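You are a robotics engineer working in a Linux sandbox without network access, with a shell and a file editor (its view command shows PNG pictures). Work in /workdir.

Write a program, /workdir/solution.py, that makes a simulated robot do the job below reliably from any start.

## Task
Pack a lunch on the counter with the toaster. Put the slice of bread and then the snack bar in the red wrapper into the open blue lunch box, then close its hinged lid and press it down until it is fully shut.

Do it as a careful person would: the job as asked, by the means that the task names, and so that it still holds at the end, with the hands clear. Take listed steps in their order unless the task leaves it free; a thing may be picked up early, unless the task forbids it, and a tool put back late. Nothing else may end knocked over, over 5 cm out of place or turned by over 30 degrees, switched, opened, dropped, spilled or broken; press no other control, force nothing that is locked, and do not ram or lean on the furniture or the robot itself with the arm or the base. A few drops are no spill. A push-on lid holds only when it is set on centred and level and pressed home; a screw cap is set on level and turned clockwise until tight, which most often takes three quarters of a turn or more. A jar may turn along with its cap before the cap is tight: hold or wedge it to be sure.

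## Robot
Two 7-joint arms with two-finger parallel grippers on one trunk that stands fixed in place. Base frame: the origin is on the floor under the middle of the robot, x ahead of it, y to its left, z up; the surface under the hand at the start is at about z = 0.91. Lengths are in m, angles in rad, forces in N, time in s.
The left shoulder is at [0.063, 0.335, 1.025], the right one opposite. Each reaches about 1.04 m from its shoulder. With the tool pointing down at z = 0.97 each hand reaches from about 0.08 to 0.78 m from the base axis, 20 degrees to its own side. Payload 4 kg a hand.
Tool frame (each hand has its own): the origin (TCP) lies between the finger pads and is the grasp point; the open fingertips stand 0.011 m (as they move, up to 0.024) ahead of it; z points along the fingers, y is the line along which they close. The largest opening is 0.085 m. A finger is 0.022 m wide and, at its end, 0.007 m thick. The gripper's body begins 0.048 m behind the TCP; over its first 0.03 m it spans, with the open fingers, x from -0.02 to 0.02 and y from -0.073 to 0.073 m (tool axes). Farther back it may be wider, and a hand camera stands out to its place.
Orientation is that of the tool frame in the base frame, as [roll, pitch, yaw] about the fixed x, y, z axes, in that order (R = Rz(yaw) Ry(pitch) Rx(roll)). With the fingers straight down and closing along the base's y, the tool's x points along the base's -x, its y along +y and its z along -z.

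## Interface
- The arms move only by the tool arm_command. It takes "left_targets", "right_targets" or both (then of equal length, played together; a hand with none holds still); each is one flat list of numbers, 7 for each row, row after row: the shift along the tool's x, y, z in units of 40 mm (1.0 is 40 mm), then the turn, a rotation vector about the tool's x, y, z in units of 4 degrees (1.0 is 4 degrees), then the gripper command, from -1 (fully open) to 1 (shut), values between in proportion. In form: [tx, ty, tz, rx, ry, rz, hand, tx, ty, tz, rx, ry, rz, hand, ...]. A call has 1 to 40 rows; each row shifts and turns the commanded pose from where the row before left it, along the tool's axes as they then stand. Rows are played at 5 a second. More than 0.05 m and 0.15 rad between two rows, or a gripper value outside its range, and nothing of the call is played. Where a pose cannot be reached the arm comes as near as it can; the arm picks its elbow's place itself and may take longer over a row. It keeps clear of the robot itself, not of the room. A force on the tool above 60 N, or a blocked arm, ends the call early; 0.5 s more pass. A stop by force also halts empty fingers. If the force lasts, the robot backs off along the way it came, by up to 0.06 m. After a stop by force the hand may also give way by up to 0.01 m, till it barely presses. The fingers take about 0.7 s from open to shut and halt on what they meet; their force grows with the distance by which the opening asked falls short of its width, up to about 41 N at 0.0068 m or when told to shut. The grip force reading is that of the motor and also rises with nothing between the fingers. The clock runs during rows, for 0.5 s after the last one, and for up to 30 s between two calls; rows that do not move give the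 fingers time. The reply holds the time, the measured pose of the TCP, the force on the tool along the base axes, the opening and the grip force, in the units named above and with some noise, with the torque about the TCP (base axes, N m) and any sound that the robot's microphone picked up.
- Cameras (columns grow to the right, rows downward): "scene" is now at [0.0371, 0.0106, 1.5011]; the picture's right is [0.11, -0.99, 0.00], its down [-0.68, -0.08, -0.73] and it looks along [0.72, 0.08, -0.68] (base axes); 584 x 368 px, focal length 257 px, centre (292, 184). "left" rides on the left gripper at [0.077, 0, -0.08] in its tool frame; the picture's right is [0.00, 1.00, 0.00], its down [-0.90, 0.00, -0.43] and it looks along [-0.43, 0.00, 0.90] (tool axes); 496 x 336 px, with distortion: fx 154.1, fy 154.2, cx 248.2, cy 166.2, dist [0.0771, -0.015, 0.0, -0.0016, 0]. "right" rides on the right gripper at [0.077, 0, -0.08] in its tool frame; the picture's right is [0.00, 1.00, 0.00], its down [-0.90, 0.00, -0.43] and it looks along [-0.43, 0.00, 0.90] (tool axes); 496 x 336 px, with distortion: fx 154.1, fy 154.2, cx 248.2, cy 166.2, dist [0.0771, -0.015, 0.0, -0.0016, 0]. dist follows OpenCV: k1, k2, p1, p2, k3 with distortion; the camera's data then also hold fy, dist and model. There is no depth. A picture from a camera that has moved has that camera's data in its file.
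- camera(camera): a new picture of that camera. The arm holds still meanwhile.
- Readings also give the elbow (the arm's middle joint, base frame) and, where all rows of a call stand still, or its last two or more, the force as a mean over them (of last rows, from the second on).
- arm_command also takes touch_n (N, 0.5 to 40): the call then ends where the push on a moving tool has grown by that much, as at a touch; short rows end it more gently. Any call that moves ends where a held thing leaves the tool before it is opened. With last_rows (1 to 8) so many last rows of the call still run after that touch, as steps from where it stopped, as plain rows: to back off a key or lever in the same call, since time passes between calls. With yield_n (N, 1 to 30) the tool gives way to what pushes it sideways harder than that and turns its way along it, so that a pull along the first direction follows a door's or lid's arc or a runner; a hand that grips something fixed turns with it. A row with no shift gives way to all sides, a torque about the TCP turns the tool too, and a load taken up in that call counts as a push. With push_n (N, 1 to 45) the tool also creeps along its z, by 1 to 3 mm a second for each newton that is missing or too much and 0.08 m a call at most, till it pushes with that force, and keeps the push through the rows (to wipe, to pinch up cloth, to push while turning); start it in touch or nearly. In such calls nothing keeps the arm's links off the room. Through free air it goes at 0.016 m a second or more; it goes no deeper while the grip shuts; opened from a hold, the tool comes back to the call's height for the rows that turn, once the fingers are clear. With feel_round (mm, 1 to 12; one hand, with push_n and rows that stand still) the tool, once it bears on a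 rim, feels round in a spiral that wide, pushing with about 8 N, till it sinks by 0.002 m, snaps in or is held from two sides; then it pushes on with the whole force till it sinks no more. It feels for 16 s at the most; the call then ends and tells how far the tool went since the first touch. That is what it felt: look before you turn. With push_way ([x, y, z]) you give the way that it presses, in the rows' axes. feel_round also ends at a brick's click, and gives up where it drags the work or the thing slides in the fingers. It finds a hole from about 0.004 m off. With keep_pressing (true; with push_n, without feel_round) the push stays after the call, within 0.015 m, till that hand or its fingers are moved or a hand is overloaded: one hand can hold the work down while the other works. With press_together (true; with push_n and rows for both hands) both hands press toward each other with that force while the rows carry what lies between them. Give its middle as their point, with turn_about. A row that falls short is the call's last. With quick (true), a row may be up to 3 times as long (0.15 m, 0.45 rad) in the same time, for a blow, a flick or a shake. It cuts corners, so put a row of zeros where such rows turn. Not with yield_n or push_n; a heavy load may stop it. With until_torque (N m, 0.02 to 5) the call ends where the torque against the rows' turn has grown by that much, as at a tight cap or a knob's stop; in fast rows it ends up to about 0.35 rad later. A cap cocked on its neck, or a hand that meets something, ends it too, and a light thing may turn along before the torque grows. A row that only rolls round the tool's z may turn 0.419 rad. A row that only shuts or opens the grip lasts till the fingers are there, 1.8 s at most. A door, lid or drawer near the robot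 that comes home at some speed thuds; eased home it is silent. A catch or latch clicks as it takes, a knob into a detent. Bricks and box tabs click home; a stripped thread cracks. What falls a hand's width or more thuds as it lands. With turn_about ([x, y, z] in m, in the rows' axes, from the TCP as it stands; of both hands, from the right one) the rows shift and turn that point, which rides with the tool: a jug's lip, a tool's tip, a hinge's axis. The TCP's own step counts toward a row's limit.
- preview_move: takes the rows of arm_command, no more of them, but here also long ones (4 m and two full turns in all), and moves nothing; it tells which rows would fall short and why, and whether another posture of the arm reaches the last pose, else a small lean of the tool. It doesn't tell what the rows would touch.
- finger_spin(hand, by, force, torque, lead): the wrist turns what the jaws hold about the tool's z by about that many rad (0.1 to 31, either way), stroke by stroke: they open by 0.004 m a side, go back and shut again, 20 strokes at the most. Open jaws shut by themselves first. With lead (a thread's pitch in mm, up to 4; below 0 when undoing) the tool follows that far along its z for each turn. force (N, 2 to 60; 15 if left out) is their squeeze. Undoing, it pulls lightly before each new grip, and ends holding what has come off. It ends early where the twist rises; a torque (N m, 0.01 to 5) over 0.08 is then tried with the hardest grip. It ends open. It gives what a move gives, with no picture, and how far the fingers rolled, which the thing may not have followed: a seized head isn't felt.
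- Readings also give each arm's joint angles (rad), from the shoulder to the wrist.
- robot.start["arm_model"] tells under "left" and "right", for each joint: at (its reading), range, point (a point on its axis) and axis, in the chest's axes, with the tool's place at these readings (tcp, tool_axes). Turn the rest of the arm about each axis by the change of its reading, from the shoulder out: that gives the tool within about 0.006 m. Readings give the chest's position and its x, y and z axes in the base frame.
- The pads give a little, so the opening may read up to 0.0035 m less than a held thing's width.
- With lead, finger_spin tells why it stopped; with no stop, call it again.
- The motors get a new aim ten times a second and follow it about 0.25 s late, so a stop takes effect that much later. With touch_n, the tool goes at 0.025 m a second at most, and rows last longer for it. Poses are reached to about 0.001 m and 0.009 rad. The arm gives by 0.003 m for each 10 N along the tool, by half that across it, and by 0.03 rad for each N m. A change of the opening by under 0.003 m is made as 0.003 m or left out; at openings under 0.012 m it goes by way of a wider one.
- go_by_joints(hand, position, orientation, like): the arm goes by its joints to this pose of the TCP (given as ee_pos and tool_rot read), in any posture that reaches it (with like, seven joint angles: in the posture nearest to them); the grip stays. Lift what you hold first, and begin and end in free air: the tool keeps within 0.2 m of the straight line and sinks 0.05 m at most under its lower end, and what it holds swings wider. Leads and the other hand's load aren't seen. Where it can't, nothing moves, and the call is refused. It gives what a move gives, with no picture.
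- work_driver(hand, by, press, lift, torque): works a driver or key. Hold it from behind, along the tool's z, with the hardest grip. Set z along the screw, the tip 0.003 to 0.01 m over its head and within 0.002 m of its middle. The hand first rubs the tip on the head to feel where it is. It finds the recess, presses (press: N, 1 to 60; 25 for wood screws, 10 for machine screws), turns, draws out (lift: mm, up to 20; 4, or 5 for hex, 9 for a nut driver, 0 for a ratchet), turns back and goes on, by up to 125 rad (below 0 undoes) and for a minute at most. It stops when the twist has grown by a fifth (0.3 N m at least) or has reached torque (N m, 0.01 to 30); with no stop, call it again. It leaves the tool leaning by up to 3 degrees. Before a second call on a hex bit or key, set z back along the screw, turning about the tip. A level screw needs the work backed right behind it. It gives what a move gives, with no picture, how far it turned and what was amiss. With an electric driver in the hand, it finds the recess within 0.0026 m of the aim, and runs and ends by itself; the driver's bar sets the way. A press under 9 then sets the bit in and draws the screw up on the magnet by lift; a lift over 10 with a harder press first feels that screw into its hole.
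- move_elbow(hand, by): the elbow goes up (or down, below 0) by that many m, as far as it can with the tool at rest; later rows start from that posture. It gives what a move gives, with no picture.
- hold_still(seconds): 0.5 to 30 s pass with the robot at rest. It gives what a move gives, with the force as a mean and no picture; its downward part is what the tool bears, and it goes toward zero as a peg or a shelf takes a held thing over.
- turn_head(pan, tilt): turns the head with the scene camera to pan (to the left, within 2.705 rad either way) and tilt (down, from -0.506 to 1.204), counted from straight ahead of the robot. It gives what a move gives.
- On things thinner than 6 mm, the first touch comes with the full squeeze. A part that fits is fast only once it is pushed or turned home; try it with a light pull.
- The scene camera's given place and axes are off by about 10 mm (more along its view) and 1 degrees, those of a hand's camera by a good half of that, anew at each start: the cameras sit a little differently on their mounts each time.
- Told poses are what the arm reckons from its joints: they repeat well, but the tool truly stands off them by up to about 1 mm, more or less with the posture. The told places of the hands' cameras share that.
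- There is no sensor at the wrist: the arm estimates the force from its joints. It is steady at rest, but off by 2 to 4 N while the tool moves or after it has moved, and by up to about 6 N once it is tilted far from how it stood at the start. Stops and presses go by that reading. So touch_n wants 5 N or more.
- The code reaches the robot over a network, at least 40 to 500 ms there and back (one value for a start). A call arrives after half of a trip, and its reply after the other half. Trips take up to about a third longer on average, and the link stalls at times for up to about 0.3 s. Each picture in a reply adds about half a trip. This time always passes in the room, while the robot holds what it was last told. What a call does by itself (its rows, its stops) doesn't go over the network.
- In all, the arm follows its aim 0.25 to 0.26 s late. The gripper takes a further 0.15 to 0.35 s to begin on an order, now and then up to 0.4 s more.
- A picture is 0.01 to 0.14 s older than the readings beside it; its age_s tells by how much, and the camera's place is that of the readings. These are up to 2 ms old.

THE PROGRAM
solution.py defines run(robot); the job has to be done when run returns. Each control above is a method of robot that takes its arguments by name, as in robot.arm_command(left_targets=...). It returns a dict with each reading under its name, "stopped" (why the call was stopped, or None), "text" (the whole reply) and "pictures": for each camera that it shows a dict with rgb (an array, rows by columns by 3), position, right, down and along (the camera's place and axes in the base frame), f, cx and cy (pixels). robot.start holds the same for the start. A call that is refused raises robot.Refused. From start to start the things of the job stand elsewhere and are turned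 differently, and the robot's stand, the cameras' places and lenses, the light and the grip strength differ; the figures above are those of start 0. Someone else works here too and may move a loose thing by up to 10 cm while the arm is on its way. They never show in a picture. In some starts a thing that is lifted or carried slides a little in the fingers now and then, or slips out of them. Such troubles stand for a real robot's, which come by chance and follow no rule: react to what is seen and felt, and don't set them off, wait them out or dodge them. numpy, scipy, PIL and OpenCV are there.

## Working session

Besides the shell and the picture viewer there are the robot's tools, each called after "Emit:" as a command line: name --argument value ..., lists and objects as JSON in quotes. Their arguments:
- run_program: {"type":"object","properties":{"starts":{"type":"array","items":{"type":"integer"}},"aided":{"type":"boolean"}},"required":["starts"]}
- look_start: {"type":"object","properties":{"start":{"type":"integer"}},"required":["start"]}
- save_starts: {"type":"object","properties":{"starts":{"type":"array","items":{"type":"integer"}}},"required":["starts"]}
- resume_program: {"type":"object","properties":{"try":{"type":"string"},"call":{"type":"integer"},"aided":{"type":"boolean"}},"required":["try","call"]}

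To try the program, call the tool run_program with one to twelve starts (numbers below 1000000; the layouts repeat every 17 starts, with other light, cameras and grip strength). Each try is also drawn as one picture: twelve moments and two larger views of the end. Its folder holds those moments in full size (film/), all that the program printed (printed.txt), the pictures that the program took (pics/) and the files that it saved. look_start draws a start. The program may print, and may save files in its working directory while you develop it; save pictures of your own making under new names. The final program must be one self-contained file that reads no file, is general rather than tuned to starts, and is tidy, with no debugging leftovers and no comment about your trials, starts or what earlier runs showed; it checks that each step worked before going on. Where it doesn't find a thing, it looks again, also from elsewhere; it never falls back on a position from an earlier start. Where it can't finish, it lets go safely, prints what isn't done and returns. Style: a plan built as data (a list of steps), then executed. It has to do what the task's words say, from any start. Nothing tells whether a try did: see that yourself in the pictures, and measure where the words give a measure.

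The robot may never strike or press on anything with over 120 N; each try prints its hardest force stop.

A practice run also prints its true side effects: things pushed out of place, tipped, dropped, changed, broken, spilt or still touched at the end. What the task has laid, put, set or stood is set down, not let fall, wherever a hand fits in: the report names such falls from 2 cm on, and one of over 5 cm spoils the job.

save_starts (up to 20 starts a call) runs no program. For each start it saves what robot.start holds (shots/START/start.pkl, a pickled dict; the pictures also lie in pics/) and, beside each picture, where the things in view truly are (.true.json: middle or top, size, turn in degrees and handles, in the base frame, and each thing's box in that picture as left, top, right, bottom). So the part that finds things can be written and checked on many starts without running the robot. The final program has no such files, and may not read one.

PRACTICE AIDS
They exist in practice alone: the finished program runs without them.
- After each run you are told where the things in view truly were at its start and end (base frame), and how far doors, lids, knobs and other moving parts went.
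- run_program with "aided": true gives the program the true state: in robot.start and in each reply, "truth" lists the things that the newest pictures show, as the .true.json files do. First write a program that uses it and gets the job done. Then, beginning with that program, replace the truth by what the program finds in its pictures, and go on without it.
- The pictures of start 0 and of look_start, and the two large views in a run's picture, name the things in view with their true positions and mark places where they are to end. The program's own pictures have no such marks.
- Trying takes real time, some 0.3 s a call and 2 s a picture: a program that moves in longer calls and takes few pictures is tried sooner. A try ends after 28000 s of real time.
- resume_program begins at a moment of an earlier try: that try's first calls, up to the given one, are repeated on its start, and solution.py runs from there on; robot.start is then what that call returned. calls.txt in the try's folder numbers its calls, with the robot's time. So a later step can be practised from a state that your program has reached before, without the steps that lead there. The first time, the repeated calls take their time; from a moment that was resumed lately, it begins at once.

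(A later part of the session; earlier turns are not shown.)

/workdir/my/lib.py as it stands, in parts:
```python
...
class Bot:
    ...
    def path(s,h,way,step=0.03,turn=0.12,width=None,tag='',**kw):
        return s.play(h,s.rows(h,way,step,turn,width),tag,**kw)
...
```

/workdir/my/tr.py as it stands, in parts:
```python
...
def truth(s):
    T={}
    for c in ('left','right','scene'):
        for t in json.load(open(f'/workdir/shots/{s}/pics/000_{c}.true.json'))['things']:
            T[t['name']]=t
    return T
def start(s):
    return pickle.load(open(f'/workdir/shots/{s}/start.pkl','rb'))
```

```bash
cd /workdir; ls; ls my runs; cat my/lib.py; cat my/kin.py; cat my/cam.py; cat my/tr.py
```

```text
my
pics
runs
shots
solution.py
start0
my:
cam.py
e1.py
e10.py
e2.py
e3.py
e4.py
e5.py
e6.py
e7.py
e8.py
e9.py
grid0.png
grid1.png
k1.py
k2.py
k3.py
kin.py
last.sh
lib.py
sheet.py
tr.py
z.png

runs:
002_start0
003_start0
004_start0
005_start0
006_start0
007_start3
008_start0
009_start0
010_start0
011_start0
012_start0
013_start0
014_start0
import numpy as np, cv2, pickle, json
from scipy.spatial.transform import Rotation as Rot
np.set_printoptions(precision=4, suppress=True, linewidth=160)
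def unit(v):
    v=np.asarray(v,float); return v/np.linalg.norm(v)
def frame(z,y):
    z=unit(z); y=np.asarray(y,float); y=unit(y-z*(y@z)); return np.column_stack([np.cross(y,z),y,z])
def down(yaw=0.0):
    return frame([0,0,-1],[-np.sin(yaw),np.cos(yaw),0])
class Bot:
    def __init__(s,robot):
        s.r=robot; s.last=robot.start; s.grip={h:1-2*min(robot.start[h+'_width'],0.085)/0.085 for h in('left','right')}; s.n=0
    def pose(s,h):
        return np.array(s.last[h+'_ee_pos']), Rot.from_euler('xyz',s.last[h+'_tool_rot']).as_matrix()
    def rows(s,h,way,step=0.03,turn=0.12,width=None):
        p,R=s.pose(h); out=[]
        if width is not None: s.grip[h]=float(np.clip(1-2*width/0.085,-1,1))
        for q,Q in way:
            q=np.array(q,float); Q=R if Q is None else Q
            rv=Rot.from_matrix(R.T@Q).as_rotvec()
            n=max(1,int(np.ceil(max(np.linalg.norm(q-p)/step,np.linalg.norm(rv)/turn))))
            for i in range(n):
                Ri=R@Rot.from_rotvec(rv*i/n).as_matrix()
                out.append([*(Ri.T@(q-p)/n/0.04),*(rv/n/np.radians(4)),s.grip[h]])
            p,R=q,Q
        return out
    def play(s,h,rows,tag='',**kw):
        for i in range(0,len(rows),40):
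            s.last=s.r.arm_command(**{h+'_targets':[float(x) for r in rows[i:i+40] for x in r]},**kw)
            if s.last['stopped']: break
        s.show(h,tag)
        return s.last
    def show(s,h,tag=''):
        L=s.last
        print(tag,h,'t',L['clock'],L[h+'_ee_pos'],L[h+'_tool_rot'],'F',L[h+'_wrist_force'],'w',L[h+'_width'],L[h+'_grasp_force'],'stop',L['stopped'], [l for l in L['text'].split('\n') if 'sound' in l.lower() or 'hear' in l.lower()])
    def move(s,h,p,R=None,step=0.03,turn=0.12,width=None,tag='',**kw):
        return s.play(h,s.rows(h,[(p,R)],step,turn,width),tag,**kw)
    def path(s,h,way,step=0.03,turn=0.12,width=None,tag='',**kw):
        return s.play(h,s.rows(h,way,step,turn,width),tag,**kw)
    def jaws(s,h,width,n=4,tag='jaws'):
        s.grip[h]=float(np.clip(1-2*width/0.085,-1,1))
        return s.play(h,[[0]*6+[s.grip[h]]]*n,tag)
    def pic(s,c,name=None):
        r=s.r.camera(camera=c); P=r['pictures'][c]
        if 'left_ee_pos' in r: s.last=r
        if name:
            pickle.dump({k:v for k,v in r.items()},open(name+'.pkl','wb'))
        s.truth={t['name']:t for t in r.get('truth',[])} if isinstance(r.get('truth'),list) else r.get('truth')
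        return P
def tip(w):
    return 0.011+np.sqrt(0.0571**2-(0.0375-(0.085-w)/2)**2)-0.0431
def tr(B,n='slice of bread'):
    for t in B.last.get('truth',[]):
        if t['name']==n:
            print('   truth',{k:v for k,v in t.items() if k!='name'}); return t
def tilted(az,pitch,side):
    a,p=np.radians([az,pitch]); z=np.array([np.cos(a)*np.cos(p),np.sin(a)*np.cos(p),-np.sin(p)])
    x=side*np.array([-np.sin(a),np.cos(a),0]); return np.column_stack([x,np.cross(z,x),z])
def from_tip(t,R,w):
    n=R[:,1]*np.sign(R[2,1])
    return np.array(t)+n*w/2-R[:,2]*tip(w)
def glide(B,h,f,n,tag='',**kw):
    rows=[]; p,R=B.pose(h)
    for i in range(1,n+1):
        q,Q,w=f(i/n)
        B.grip[h]=float(np.clip(1-2*w/0.085,-1,1))
        rows.append([*(R.T@(q-p)/0.04),*(Rot.from_matrix(R.T@Q).as_rotvec()/np.radians(4)),B.grip[h]]); p,R=q,Q
    return B.play(h,rows,tag,**kw)
def gbj(B,h,p,R,like=None):
    kw={} if like is None else {'like':[float(x) for x in like]}
    B.last=B.r.go_by_joints(hand=h,position=[float(x) for x in p],orientation=[float(x) for x in Rot.from_matrix(R).as_euler('xyz')],**kw)
    B.show(h,'gbj'); print('   q',B.last[h+'_joint angles'],'like',None if like is None else np.round(like,2))
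import numpy as np
from scipy.spatial.transform import Rotation as Rot
def rodr(a,t):
    K=np.array([[0,-a[2],a[1]],[a[2],0,-a[0]],[-a[1],a[0],0]])
    return np.eye(3)+np.sin(t)*K+(1-np.cos(t))*K@K
class Kin:
    def __init__(s,st,h):
        m=st['arm_model'][h]; s.q0=np.array(m['at']); s.lim=np.array(m['range'])
        o=np.array(st['chest position'])
        s.pt=np.array(m['point'])+o; s.ax=np.array(m['axis']); s.ax/=np.linalg.norm(s.ax,axis=1)[:,None]
        s.tcp=np.array(m['tcp'])+o; s.R=np.array(m['tool_axes']).T
    def fk(s,q):
        R=np.eye(3); t=np.zeros(3); P=[];A=[]
        for i in range(7):
            P.append(R@s.pt[i]+t); A.append(R@s.ax[i])
            Q=rodr(s.ax[i],q[i]-s.q0[i]); t=t+R@(s.pt[i]-Q@s.pt[i]); R=R@Q
        return R@s.tcp+t,R@s.R,np.array(P),np.array(A)
    def ik(s,p,R,q,it=60):
        q=np.array(q,float)
        for _ in range(it):
            x,Q,P,A=s.fk(q)
            e=np.r_[p-x,0.3*Rot.from_matrix(R@Q.T).as_rotvec()]
            if np.linalg.norm(e)<3e-4: return q,True
            J=np.vstack([np.cross(A,x-P).T,0.3*A.T])
            free=np.ones(7,bool)
            for _ in range(3):
                Jf=J*free; dq=Jf.T@np.linalg.solve(Jf@Jf.T+1e-4*np.eye(6),e)
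                bad=((q+dq<s.lim[:,0])&(q<=s.lim[:,0]+1e-6))|((q+dq>s.lim[:,1])&(q>=s.lim[:,1]-1e-6))
                if not (bad&free).any(): break
                free&=~bad
            dq*=min(1,0.4/np.abs(dq).max())
            q=np.clip(q+dq,s.lim[:,0],s.lim[:,1])
        return q,False
import numpy as np, cv2, pickle
def project(P,X):
    X=np.asarray(X,float); d=X-P['position']
    z=d@P['along']; x=d@P['right']/z; y=d@P['down']/z
    if 'dist' in P:
        k1,k2,p1,p2,k3=P['dist']; r2=x*x+y*y; g=1+k1*r2+k2*r2*r2+k3*r2**3
        x,y=x*g+2*p1*x*y+p2*(r2+2*x*x), y*g+p1*(r2+2*y*y)+2*p2*x*y
    return np.stack([P['cx']+P['f']*x,P['cy']+P.get('fy',P['f'])*y],-1)
def ortho(P,c,z,half,res):
    g=np.arange(-half,half,res)
    X,Y=np.meshgrid(c[0]-g,c[1]-g,indexing='ij')
    uv=project(P,np.stack([X,Y,X*0+z],-1)).astype(np.float32)
    return cv2.remap(P['rgb'],uv[...,0]-0.5,uv[...,1]-0.5,cv2.INTER_CUBIC)
def load(f,c):
    return pickle.load(open(f,'rb'))['pictures'][c]
import json, pickle, numpy as np
def truth(s):
    T={}
    for c in ('left','right','scene'):
        for t in json.load(open(f'/workdir/shots/{s}/pics/000_{c}.true.json'))['things']:
            T[t['name']]=t
    return T
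def start(s):
    return pickle.load(open(f'/workdir/shots/{s}/start.pkl','rb'))
```

```bash
cd /workdir; cat my/e7.py; echo ------; cat my/e9.py; echo -----; cat my/e10.py; cat my/sheet.py; cat my/last.sh
```

```text
def run(robot):
    B=Bot(robot); h='left'
    T={t['name']:t for t in robot.start['truth']}
    b=np.array(T['slice of bread']['centre']); c=np.array(T['lunch box']['centre'])
    xe=0.325; oh=0.034; L=0.108
    B.move('right',[0.33,-0.2,1.1])
    W=0.045; z=0.923+tip(W)-0.0025
    B.move(h,[b[0],b[1],z+0.008],down(np.radians(-15)),width=W)
    B.move(h,[b[0],b[1],z],step=0.003)
    g=np.array([xe-oh+0.055,0.05,z])
    B.move(h,g,down(),step=0.006,turn=0.03)
    B.move(h,g+[0,0,0.06],step=0.01); B.pic(h,'edge'); tr(B)
    R=tilted(0,45,1); w=0.065; s=0.026
    B0=np.array([xe-oh,0.05,0.91]); n=R[:,1]*np.sign(R[2,1])
    t0=B0+R[:,2]*s
    B.move(h,g+[-0.03,0,0.16],step=0.03,width=w)
    gbj(B,h,from_tip(t0-R[:,2]*0.07-n*0.008,R,w)+[0,0,0.1],R,[1.164, 0.143, -0.499, 2.183, 0.956-np.pi, -1.161, 2.494-np.pi])
    print(B.last['left_joint angles'])
    B.path(h,[(from_tip(t0-R[:,2]*0.05-n*0.008,R,w),R),(from_tip(t0-n*0.008,R,w),R)],step=0.01)
    print(B.last['left_joint angles'])
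    B.pic(h); tr(B)
    th=np.radians(35)
    arc=lambda a: t0+L*np.array([1-np.cos(a),0,np.sin(a)])
    glide(B,h,lambda u:(from_tip(arc(th*u),R,w),R,w),12,'lift')
    B.pic(h); tr(B)
    G=0.010
    glide(B,h,lambda u:(from_tip(arc(th),R,w+(0.018-w)*u),R,w+(0.018-w)*u),8,'close')
    glide(B,h,lambda u:(from_tip(arc(th),R,G),R,G),4,'close')
    B.pic(h); tr(B)
    B.move(h,B.pose(h)[0]+[0.03,0,0.05],step=0.01)
    B.pic(h); tr(B)
    # place
    floor=0.913
    far=c+[0.08,0,0]; far[2]=floor
    R=tilted(0,55,1)
    def tipat(a,R): return far+L*np.array([-np.cos(a),0,np.sin(a)])+R[:,2]*s
    a0=np.radians(70)
    B.move(h,from_tip(tipat(a0,R),R,G)+[0,0,0.06],R,step=0.02)
    B.pic(h); tr(B); print(B.last['left_joint angles'])
    B.move(h,from_tip(tipat(a0,R),R,G),R,step=0.008)
    B.pic(h); tr(B)
    a1=np.radians(45)
    glide(B,h,lambda u:(from_tip(tipat(a0+(a1-a0)*u,R),R,G),R,G),5,'lay')
    B.pic(h); tr(B)
    w=0.045
    glide(B,h,lambda u:(from_tip(tipat(a1,R),R,G+(w-G)*u),R,G+(w-G)*u),6,'open')
    B.pic(h); tr(B)
    R2=tilted(0,65,1); a2=np.radians(17)
    glide(B,h,lambda u:(from_tip(tipat(a1+(a2-a1)*u,tilted(0,55+10*u,1)),tilted(0,55+10*u,1),w),tilted(0,55+10*u,1),w),10,'lower')
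    B.pic(h); tr(B)
    B.move(h,B.pose(h)[0]+[-0.024,0,0],step=0.004)
    B.pic(h); tr(B)
    B.move(h,B.pose(h)[0]-R2[:,2]*0.08,step=0.015)
    B.pic(h); tr(B); tr(B,'lunch box')
------
def lid(B):
    T={t['name']:t for t in B.last['truth']}
    print('   lid',T['lunch box lid']['now'],T['lunch box']['centre'],T['lunch box']['yaw'],T['lunch box']['tilt'])
def run(robot):
    B=Bot(robot)
    B.move('right',[0.3,-0.35,1.15])
    h='left'
    R=tilted(0,45,1)
    P=np.array([0.712,-0.056,0.954])
    def at(a,r,o): 
        a=np.radians(a); return P+r*np.array([0,np.cos(a),np.sin(a)])+o*np.array([0,-np.sin(a),np.cos(a)])
    B.move(h,[0.62,0.03,1.15],R,width=0.002); B.pic(h,'box_a')
    B.move(h,[0.65,-0.1,1.17],R); print(B.last['left_joint angles']); B.pic(h,'box_b')
    f=lambda a:at(a,0.122,0.036)-R[:,2]*0.024
    B.move(h,f(108)+[0,0,0.06],R); B.move(h,f(108),R,step=0.01); B.pic(h); B.pic('scene')
    last=108
    for a in (90,75,60,45):
        B.path(h,[(f(x),R) for x in np.linspace(last,a,6)[1:]],step=0.01); last=a
        B.pic(h); lid(B)
    B.pic('scene')
-----
def lid(B):
    T={t['name']:t for t in B.last['truth']}
    print('   lid',T['lunch box lid']['now'],T['lunch box']['centre'],T['lunch box']['yaw'],T['lunch box']['tilt'])
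def run(robot):
    B=Bot(robot); h='left'
    R=tilted(0,70,1)
    f=lambda z:np.array([0.712,0.054+0.05,z])-R[:,2]*0.024
    B.move(h,f(1.05),R,width=0.002); B.pic(h,'ajar'); lid(B)
    B.move(h,f(0.995),R,step=0.01)
    for z in (0.989,0.986,0.983,0.980,0.977,0.974,0.971):
        B.move(h,f(z),R,step=0.002)
        if z in (0.983,0.980,0.977,0.974,0.971): B.pic(h); lid(B)
    B.move(h,f(1.05),R,step=0.01); B.pic(h,'shut'); lid(B)
import sys, glob, cv2, numpy as np
# usage: sheet.py rundir [pattern] [cols] [scale] [from] [to]
d=sys.argv[1]; pat=sys.argv[2] if len(sys.argv)>2 else '*'; cols=int(sys.argv[3]) if len(sys.argv)>3 else 3; sc=float(sys.argv[4]) if len(sys.argv)>4 else 1
fs=[f for f in sorted(glob.glob(f'{d}/pics/{pat}.png')) if '/000_' not in f]
if len(sys.argv)>5: fs=fs[int(sys.argv[5]):int(sys.argv[6]) if len(sys.argv)>6 else None]
ims=[]
for f in fs:
    im=cv2.resize(cv2.imread(f),(int(496*sc),int(336*sc)),interpolation=cv2.INTER_CUBIC if sc>1 else cv2.INTER_AREA)
    cv2.putText(im,f.split('/')[-1][:-4],(5,18),0,0.55,(0,255,0),1); ims.append(im)
while len(ims)%cols: ims.append(ims[0]*0)
cv2.imwrite('/workdir/my/z.png',np.vstack([np.hstack(ims[i:i+cols]) for i in range(0,len(ims),cols)]))
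print(len(fs))
ls -d /workdir/runs/* | tail -${1:-1}
```

View /workdir/my/grid0.png

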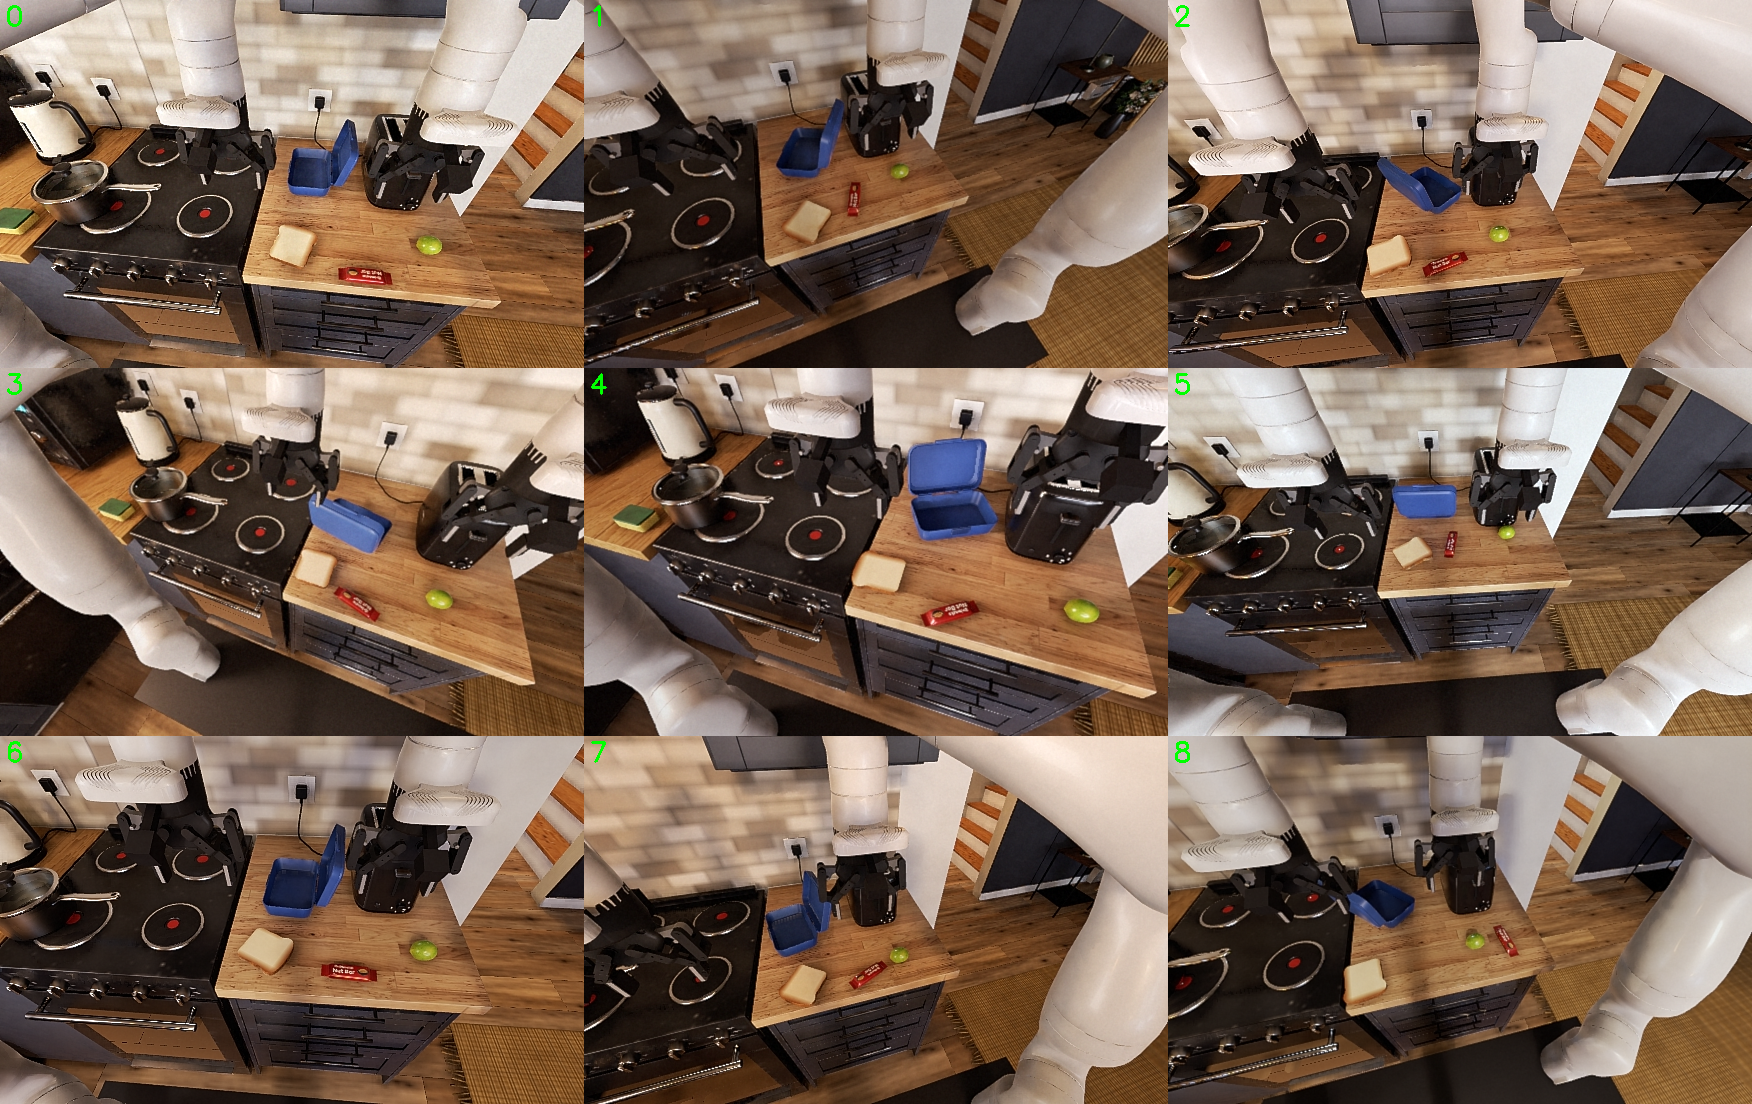

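View /workdir/my/grid1.png

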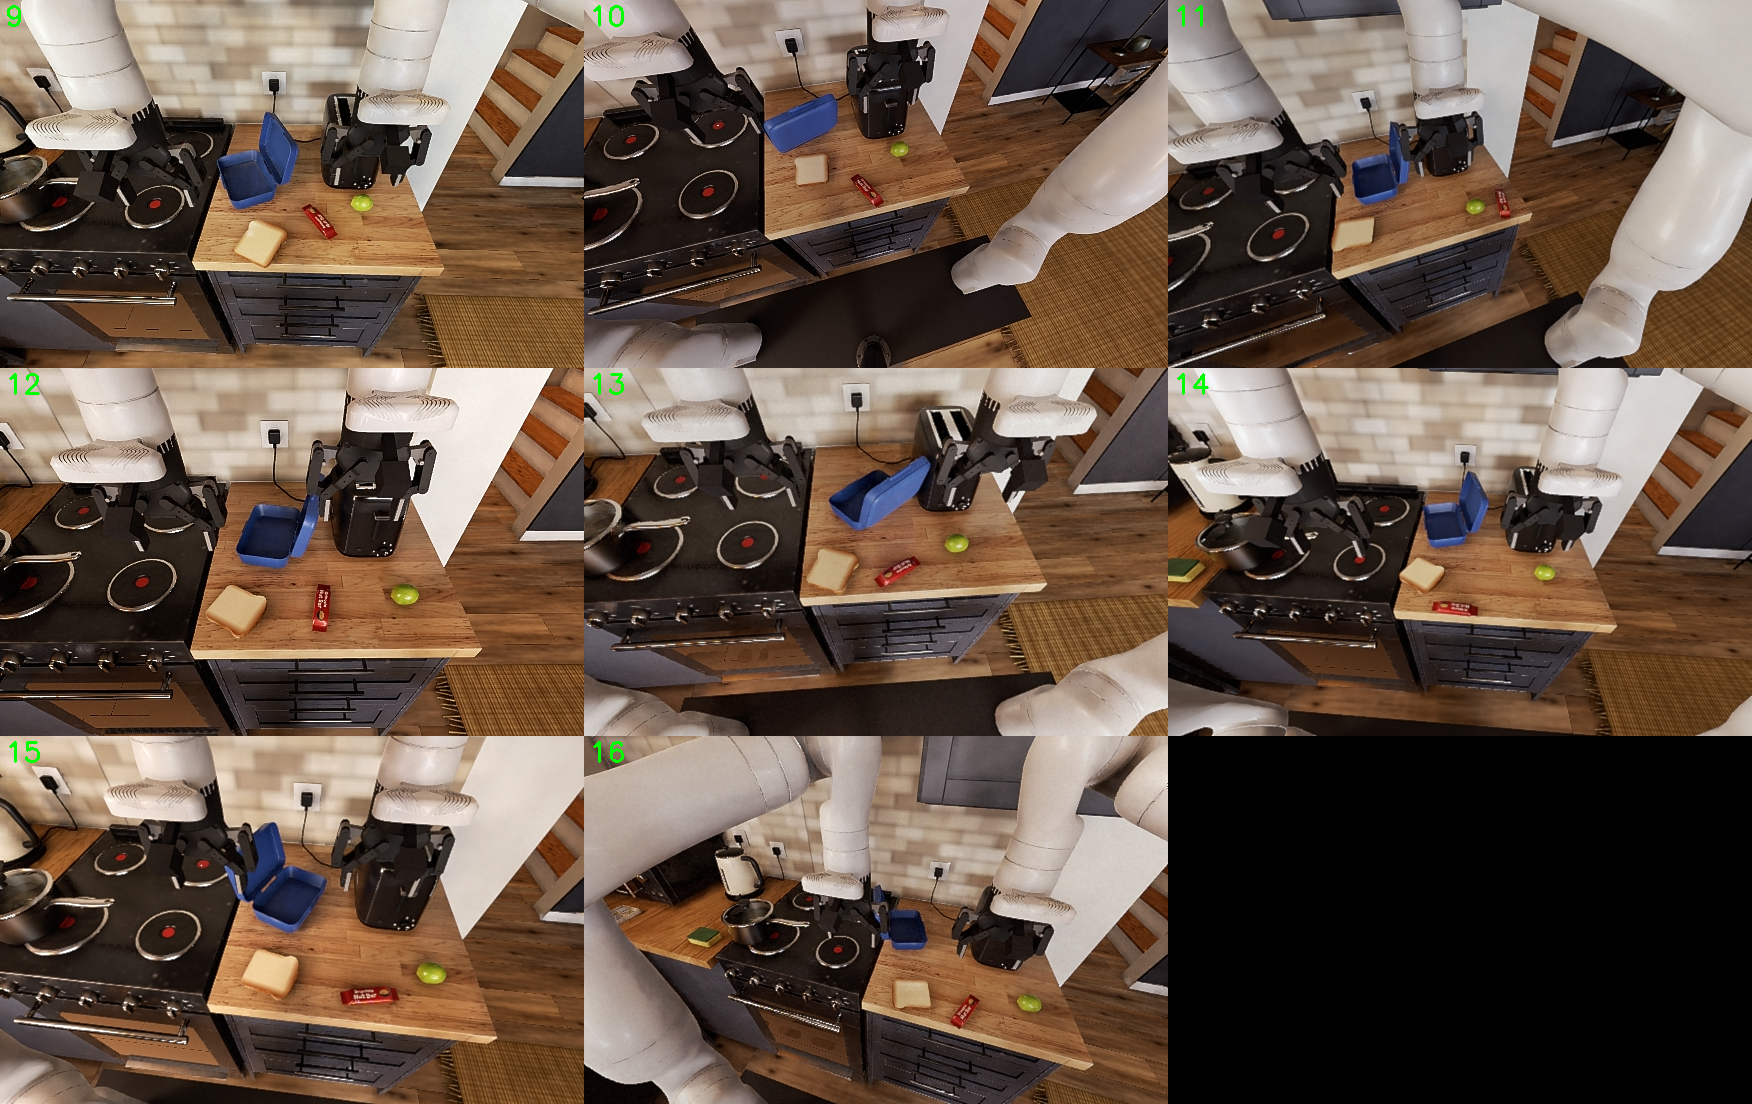

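```bash
cd /workdir; python3 - <<'E'
import sys; sys.path.insert(0,'my')
from tr import *
for s in range(17):
    T=truth(s)
    print(s, ' | '.join(f"{k[:9]} {np.round(v.get('centre',v.get('top',[0,0,0]))[:2],3).tolist()} {v.get('yaw')}" for k,v in T.items() if k in('slice of bread','lunch box','toaster','lime') or 'bar' in k))
print(json.dumps(truth(0),indent=0)[:3500].replace('\n',''))
st=start(0); print(st.keys()); print(st['arm_model'])
E
```

```text
0 slice of  [0.422, 0.044] None | lunch box [0.712, 0.015] 180.0 | snack bar [0.352, -0.134] 90.0 | lime [0.45, -0.305] -90.0 | toaster [0.712, -0.25] -90.0
1 slice of  [0.401, 0.04] None | lunch box [0.668, -0.002] 155.0 | snack bar [0.431, -0.105] -21.0 | lime [0.478, -0.27] -90.0 | toaster [0.712, -0.25] -90.0
2 slice of  [0.419, 0.149] None | lunch box [0.672, 0.028] 41.0 | snack bar [0.376, -0.009] -72.0 | lime [0.45, -0.174] -90.0 | toaster [0.712, -0.2] -90.0
3 slice of  [0.386, 0.1] None | lunch box [0.578, 0.032] 74.0 | snack bar [0.317, -0.034] 72.0 | lime [0.4, -0.23] -90.0 | toaster [0.662, -0.25] -90.0
4 slice of  [0.433, 0.163] None | lunch box [0.662, 0.027] -64.0 | snack bar [0.372, -0.015] 123.0 | lime [0.45, -0.27] -90.0 | toaster [0.712, -0.2] -90.0
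5 slice of  [0.519, 0.112] None | lunch box [0.76, 0.056] 88.0 | snack bar [0.549, -0.02] -11.0 | lime [0.58, -0.22] -90.0
6 slice of  [0.435, 0.107] None | lunch box [0.65, 0.059] 176.0 | snack bar [0.384, -0.089] -93.0 | lime [0.45, -0.265] -90.0 | toaster [0.712, -0.2] -90.0
7 slice of  [0.447, 0.075] None | lunch box [0.674, 0.104] -166.0 | snack bar [0.431, -0.113] 114.0 | lime [0.467, -0.22] -90.0
8 slice of  [0.35, 0.164] None | lunch box [0.631, 0.107] 43.0 | snack bar [0.391, -0.266] -174.0 | lime [0.4, -0.167] -90.0 | toaster [0.662, -0.2] -90.0
9 slice of  [0.433, 0.098] None | lunch box [0.651, 0.167] -156.0 | snack bar [0.504, -0.049] 34.0 | lime [0.561, -0.17] -90.0
10 slice of  [0.457, 0.063] None | lunch box [0.637, 0.087] 112.0 | snack bar [0.34, -0.083] -156.0 | lime [0.455, -0.22] -90.0 | toaster [0.662, -0.2] -90.0
11 slice of  [0.481, 0.15] None | lunch box [0.687, 0.073] -177.0 | snack bar [0.441, -0.313] 165.0 | lime [0.448, -0.22] -90.0
12 slice of  [0.421, 0.123] None | lunch box [0.651, 0.058] 169.0 | snack bar [0.426, -0.067] 170.0 | lime [0.45, -0.256] -90.0 | toaster [0.712, -0.2] -90.0
13 slice of  [0.4, 0.082] None | lunch box [0.63, -0.019] 130.0 | snack bar [0.382, -0.079] 120.0 | lime [0.45, -0.239] -90.0 | toaster [0.712, -0.25] -90.0
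14 slice of  [0.504, 0.151] None | lunch box [0.736, 0.11] -165.0 | snack bar [0.392, 0.042] 86.0 | lime [0.531, -0.22] -90.0
15 slice of  [0.366, 0.084] None | lunch box [0.598, 0.065] -23.0 | snack bar [0.333, -0.136] -79.0 | lime [0.4, -0.275] -90.0 | toaster [0.662, -0.2] -90.0
16 slice of  [0.443, 0.023] None | lunch box [0.726, 0.088] 17.0 | snack bar [0.43, -0.138] -29.0 | lime [0.5, -0.314] -90.0
{"slice of bread": {"name": "slice of bread","centre": [0.422,0.044,0.917],"corners": [[0.482,0.077,0.917],[0.382,0.1,0.921],[0.361,0.013,0.92],[0.453,-0.017,0.92]],"top_z": 0.923,"box": [269,224,318,269]},"lunch box": {"name": "lunch box","centre": [0.712,0.015,0.931],"size": [0.21,0.138,0.043],"yaw": 180.0,"tilt": 0,"foot_top_z": [0.91,0.953],"box": [287,148,332,197]},"snack bar": {"name": "snack bar","centre": [0.352,-0.134,0.921],"size": [0.125,0.034,0.021],"yaw": 90.0,"tilt": 0,"foot_top_z": [0.91,0.931],"box": [338,267,393,285]},"lunch box lid": {"name": "lunch box lid","centre": [0.711,-0.097,1.02],"handles": [[0.711,-0.099,1.091]],"moves": "turns","axis": [1.0,-0.01,0.0],"pivot": [0.712,-0.056,0.954],"now": 105.0,"shut_open": [0.0,105.0],"box": [332,119,359,187]},"lime": {"name": "lime","centre": [0.45,-0.305,0.933],"size": [0.059,0.048,0.046],"yaw": -90.0,"tilt": 0,"foot_top_z": [0.91,0.956],"box": [416,236,442,254]},"range oven dial": {"name": "range oven dial","centre": [0.332,0.25,0.857],"handles": [[0.332,0.25,0.857]],"moves": "turns","axis": [1.0,0.0,0.0],"pivot": [0.346,0.25,0.857],"now": 0.0,"shut_open": [0.0,260.0],"box": [203,272,220,290]},"toaster browning dial": {"name": "toaster browning dial","centre": [0.571,-0.28,0.948],"handles": [[0.571,-0.28,0.948]],"moves": "turns","axis": [1.0,0.0,0.0],"pivot": [0.577,-0.28,0.948],"now": 100.0,"shut_open": [0.0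,250.0],"box": [405,201,414,209]},"toaster lever": {"name": "toaster lever","centre": [0.681,-0.25,1.036],"handles": [[0.562,-0.25,1.073]],"moves": "slides","axis": [0.0,0.0,-1.0],"now": -0.0,"shut_open": [0.0,0.076],"box": [406,171,421,179]},"range front right knob": {"name": "range front right knob","centre": [0.332,0.354,0.857],"handles": [[0.332,0.354,0.857]],"moves": "turns","axis": [-1.0,0.0,0.0],"pivot": [0.346,0.354,0.857],"now": 180.0,"shut_open": [180.0,0.0],"box": [165,268,182,286]},"toaster": {"name": "toaster","centre": [0.712,-0.25,1.005],"size": [0.17,0.27,0.19],"yaw": -90.0,"tilt": 0,"foot_top_z": [0.91,1.1],"box": [361,114,436,211]}}
dict_keys(['stopped', 'text', 'clock', 'left_ee_pos', 'left_tool_rot', 'left_wrist_force', 'left_ft_torque', 'left_width', 'left_grasp_force', 'left_joint angles', 'left_elbow', 'right_ee_pos', 'right_tool_rot', 'right_wrist_force', 'right_ft_torque', 'right_width', 'right_grasp_force', 'right_joint angles', 'right_elbow', 'chest position', 'chest axes', 'head pan, tilt', 'pictures', 'arm_model'])
{'left': {'at': [0.48607, 0.09146, -0.09809, 1.24512, 0.00925, 1.80502, 2.5604], 'range': [[-3.05433, 3.05433], [-2.19911, 2.19911], [-3.05433, 3.05433], [0.03491, 2.53073], [-3.05433, 3.05433], [-2.04204, 2.04204], [-3.05433, 3.05433]], 'point': [[0.06, 0.33, -0.1284], [0.0625, 0.3348, 0.0], [0.0825, 0.3314, 0.2095], [0.0959, 0.3171, 0.4191], [0.2618, 0.2004, 0.4676], [0.3478, 0.1437, 0.4922], [0.3478, 0.1435, 0.3247]], 'axis': [[0.0, 0.0, -1.0], [0.4671, 0.8842, 0.0], [0.0807, -0.0427, 0.9958], [0.5511, 0.8344, -0.0089], [0.8127, -0.5343, 0.2324], [0.5493, 0.8356, 0.0001], [0.0003, -0.0001, -1.0]], 'slides': [False, False, False, False, False, False, False], 'tcp': [0.3478, 0.1435, 0.1827], 'tool_axes': [[-1.0, 0.0004, -0.0003],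 [0.0004, 1.0, -0.0001], [0.0003, -0.0001, -1.0]]}, 'right': {'at': [0.5613, 0.0843, -0.00681, 1.25297, 0.00035, 1.80467, 2.57314], 'range': [[-3.05433, 3.05433], [-2.19911, 2.19911], [-3.05433, 3.05433], [0.03491, 2.53073], [-3.05433, 3.05433], [-2.04204, 2.04204], [-3.05433, 3.05433]], 'point': [[0.06, -0.33, -0.1284], [0.0629, -0.3345, 0.0], [0.0812, -0.3305, 0.2096], [0.0928, -0.3157, 0.4193], [0.2603, -0.2013, 0.4675], [0.3471, -0.1457, 0.492], [0.347, -0.1456, 0.3246]], 'axis': [[0.0, 0.0, 1.0], [-0.5322, 0.8466, 0.0], [-0.0713, -0.0448, -0.9965], [-0.538, 0.843, 0.0006], [-0.8201, -0.5232, -0.2315], [-0.5379, 0.843, 0.0002], [0.0003, 0.0, 1.0]], 'slides': [False, False, False, False, False, False, False], 'tcp': [0.3469, -0.1456, 0.1825], 'tool_axes': [[-1.0, 0.0006, 0.0003], [0.0006, 1.0, 0.0], [-0.0003, 0.0, -1.0]]}}
```

```bash
cd /workdir; python3 - <<'E'
import sys; sys.path.insert(0,'my')
from tr import *
for s in range(17):
    T=truth(s); st=start(s)
    k=[n for n in T if 'oven dial' in n or 'browning' in n or 'front right knob' in n]
    print(s,[(n[-12:],T[n]['centre']) for n in k], st['left_ee_pos'], st['right_ee_pos'], T['slice of bread']['top_z'], T['lunch box']['size'], T['snack bar']['size'], T['lunch box lid']['now'] if 'lunch box lid' in T else None, round(st['pictures']['left']['f']))
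E
python3 - <<'E'
import cv2,numpy as np
ims=[cv2.imread(f'/workdir/shots/{s}/pics/000_{c}.png') for s in (3,5,11) for c in ('left','right')]
cv2.imwrite('/workdir/my/z.png',np.vstack([np.hstack(ims[0::2]),np.hstack(ims[1::2])]))
E
```

```text
0 [('ge oven dial', [0.332, 0.25, 0.857]), ('rowning dial', [0.571, -0.28, 0.948]), ('t right knob', [0.332, 0.354, 0.857])] [0.3476, 0.1434, 1.2075] [0.3468, -0.1456, 1.2072] 0.923 [0.21, 0.138, 0.043] [0.125, 0.034, 0.021] 105.0 154
1 [('ge oven dial', [0.332, 0.25, 0.857]), ('rowning dial', [0.571, -0.28, 0.948]), ('t right knob', [0.332, 0.354, 0.857])] [0.344, 0.1534, 1.2072] [0.3374, -0.1654, 1.2068] 0.923 [0.21, 0.138, 0.043] [0.125, 0.034, 0.021] 105.0 154
2 [('rowning dial', [0.571, -0.23, 0.948]), ('ge oven dial', [0.332, 0.3, 0.857]), ('t right knob', [0.332, 0.404, 0.857])] [0.3241, 0.1902, 1.2075] [0.3608, -0.1069, 1.2075] 0.923 [0.21, 0.138, 0.043] [0.125, 0.034, 0.021] 105.0 154
3 [('rowning dial', [0.521, -0.28, 0.948]), ('ge oven dial', [0.282, 0.25, 0.857]), ('t right knob', [0.282, 0.354, 0.857])] [0.3451, 0.1501, 1.2077] [0.3419, -0.1575, 1.2067] 0.923 [0.21, 0.138, 0.043] [0.125, 0.034, 0.021] 105.0 154
4 [('ge oven dial', [0.332, 0.3, 0.857]), ('rowning dial', [0.571, -0.23, 0.948]), ('t right knob', [0.332, 0.404, 0.857])] [0.3362, 0.1693, 1.2075] [0.3631, -0.0978, 1.2359] 0.923 [0.21, 0.138, 0.043] [0.125, 0.034, 0.021] 105.0 154
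5 [('ge oven dial', [0.382, 0.3, 0.857]), ('rowning dial', [0.621, -0.23, 0.948]), ('t right knob', [0.382, 0.404, 0.857])] [0.3348, 0.1735, 1.2074] [0.3544, -0.128, 1.2071] 0.923 [0.21, 0.138, 0.043] [0.125, 0.034, 0.021] 105.0 154
6 [('rowning dial', [0.571, -0.23, 0.948]), ('ge oven dial', [0.332, 0.3, 0.857]), ('t right knob', [0.332, 0.404, 0.857])] [0.3365, 0.1672, 1.2315] [0.3593, -0.1116, 1.2077] 0.923 [0.21, 0.138, 0.043] [0.125, 0.034, 0.021] 105.0 154
7 [('ge oven dial', [0.382, 0.3, 0.857]), ('t right knob', [0.382, 0.404, 0.857]), ('rowning dial', [0.622, -0.23, 0.948])] [0.3097, 0.2137, 1.2073] [0.3651, -0.0917, 1.2313] 0.923 [0.21, 0.138, 0.043] [0.125, 0.034, 0.021] 105.0 154
8 [('rowning dial', [0.521, -0.23, 0.948]), ('ge oven dial', [0.282, 0.3, 0.857]), ('t right knob', [0.282, 0.404, 0.857])] [0.3414, 0.1579, 1.207] [0.3639, -0.0959, 1.2067] 0.923 [0.21, 0.138, 0.043] [0.125, 0.034, 0.021] 105.0 154
9 [('rowning dial', [0.621, -0.18, 0.948]), ('ge oven dial', [0.382, 0.35, 0.857]), ('t right knob', [0.382, 0.454, 0.857])] [0.3115, 0.2106, 1.2076] [0.3636, -0.096, 1.2074] 0.923 [0.21, 0.138, 0.043] [0.125, 0.034, 0.021] 105.0 154
10 [('rowning dial', [0.521, -0.23, 0.948]), ('ge oven dial', [0.282, 0.3, 0.857]), ('t right knob', [0.282, 0.404, 0.857])] [0.346, 0.1476, 1.2074] [0.3511, -0.1355, 1.2073] 0.923 [0.21, 0.138, 0.043] [0.125, 0.034, 0.021] 105.0 154
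11 [('rowning dial', [0.621, -0.23, 0.948]), ('ge oven dial', [0.382, 0.3, 0.857]), ('t right knob', [0.382, 0.404, 0.857])] [0.3542, 0.1276, 1.2072] [0.3596, -0.1112, 1.2075] 0.923 [0.21, 0.138, 0.043] [0.125, 0.034, 0.021] 105.0 154
12 [('ge oven dial', [0.332, 0.3, 0.857]), ('rowning dial', [0.571, -0.23, 0.948]), ('t right knob', [0.332, 0.404, 0.857])] [0.3416, 0.1565, 1.2067] [0.3645, -0.093, 1.2393] 0.923 [0.21, 0.138, 0.043] [0.125, 0.034, 0.021] 105.0 154
13 [('ge oven dial', [0.332, 0.25, 0.857]), ('rowning dial', [0.571, -0.28, 0.948]), ('t right knob', [0.332, 0.354, 0.857])] [0.3466, 0.1483, 1.2072] [0.3301, -0.1804, 1.2074] 0.923 [0.21, 0.138, 0.043] [0.125, 0.034, 0.021] 105.0 154
14 [('ge oven dial', [0.382, 0.3, 0.857]), ('rowning dial', [0.621, -0.23, 0.948]), ('t right knob', [0.382, 0.404, 0.857])] [0.2988, 0.2285, 1.2274] [0.3594, -0.1094, 1.2075] 0.923 [0.21, 0.138, 0.043] [0.125, 0.034, 0.021] 105.0 154
15 [('rowning dial', [0.521, -0.23, 0.948]), ('ge oven dial', [0.282, 0.3, 0.857]), ('t right knob', [0.282, 0.404, 0.857])] [0.3409, 0.1589, 1.2074] [0.3658, -0.0884, 1.2075] 0.923 [0.21, 0.138, 0.043] [0.125, 0.034, 0.021] 105.0 154
16 [('ge oven dial', [0.382, 0.25, 0.857]), ('t right knob', [0.382, 0.354, 0.857]), ('rowning dial', [0.621, -0.28, 0.948])] [0.341, 0.1587, 1.2074] [0.3615, -0.1029, 1.2077] 0.923 [0.21, 0.138, 0.043] [0.125, 0.034, 0.021] 105.0 154
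```

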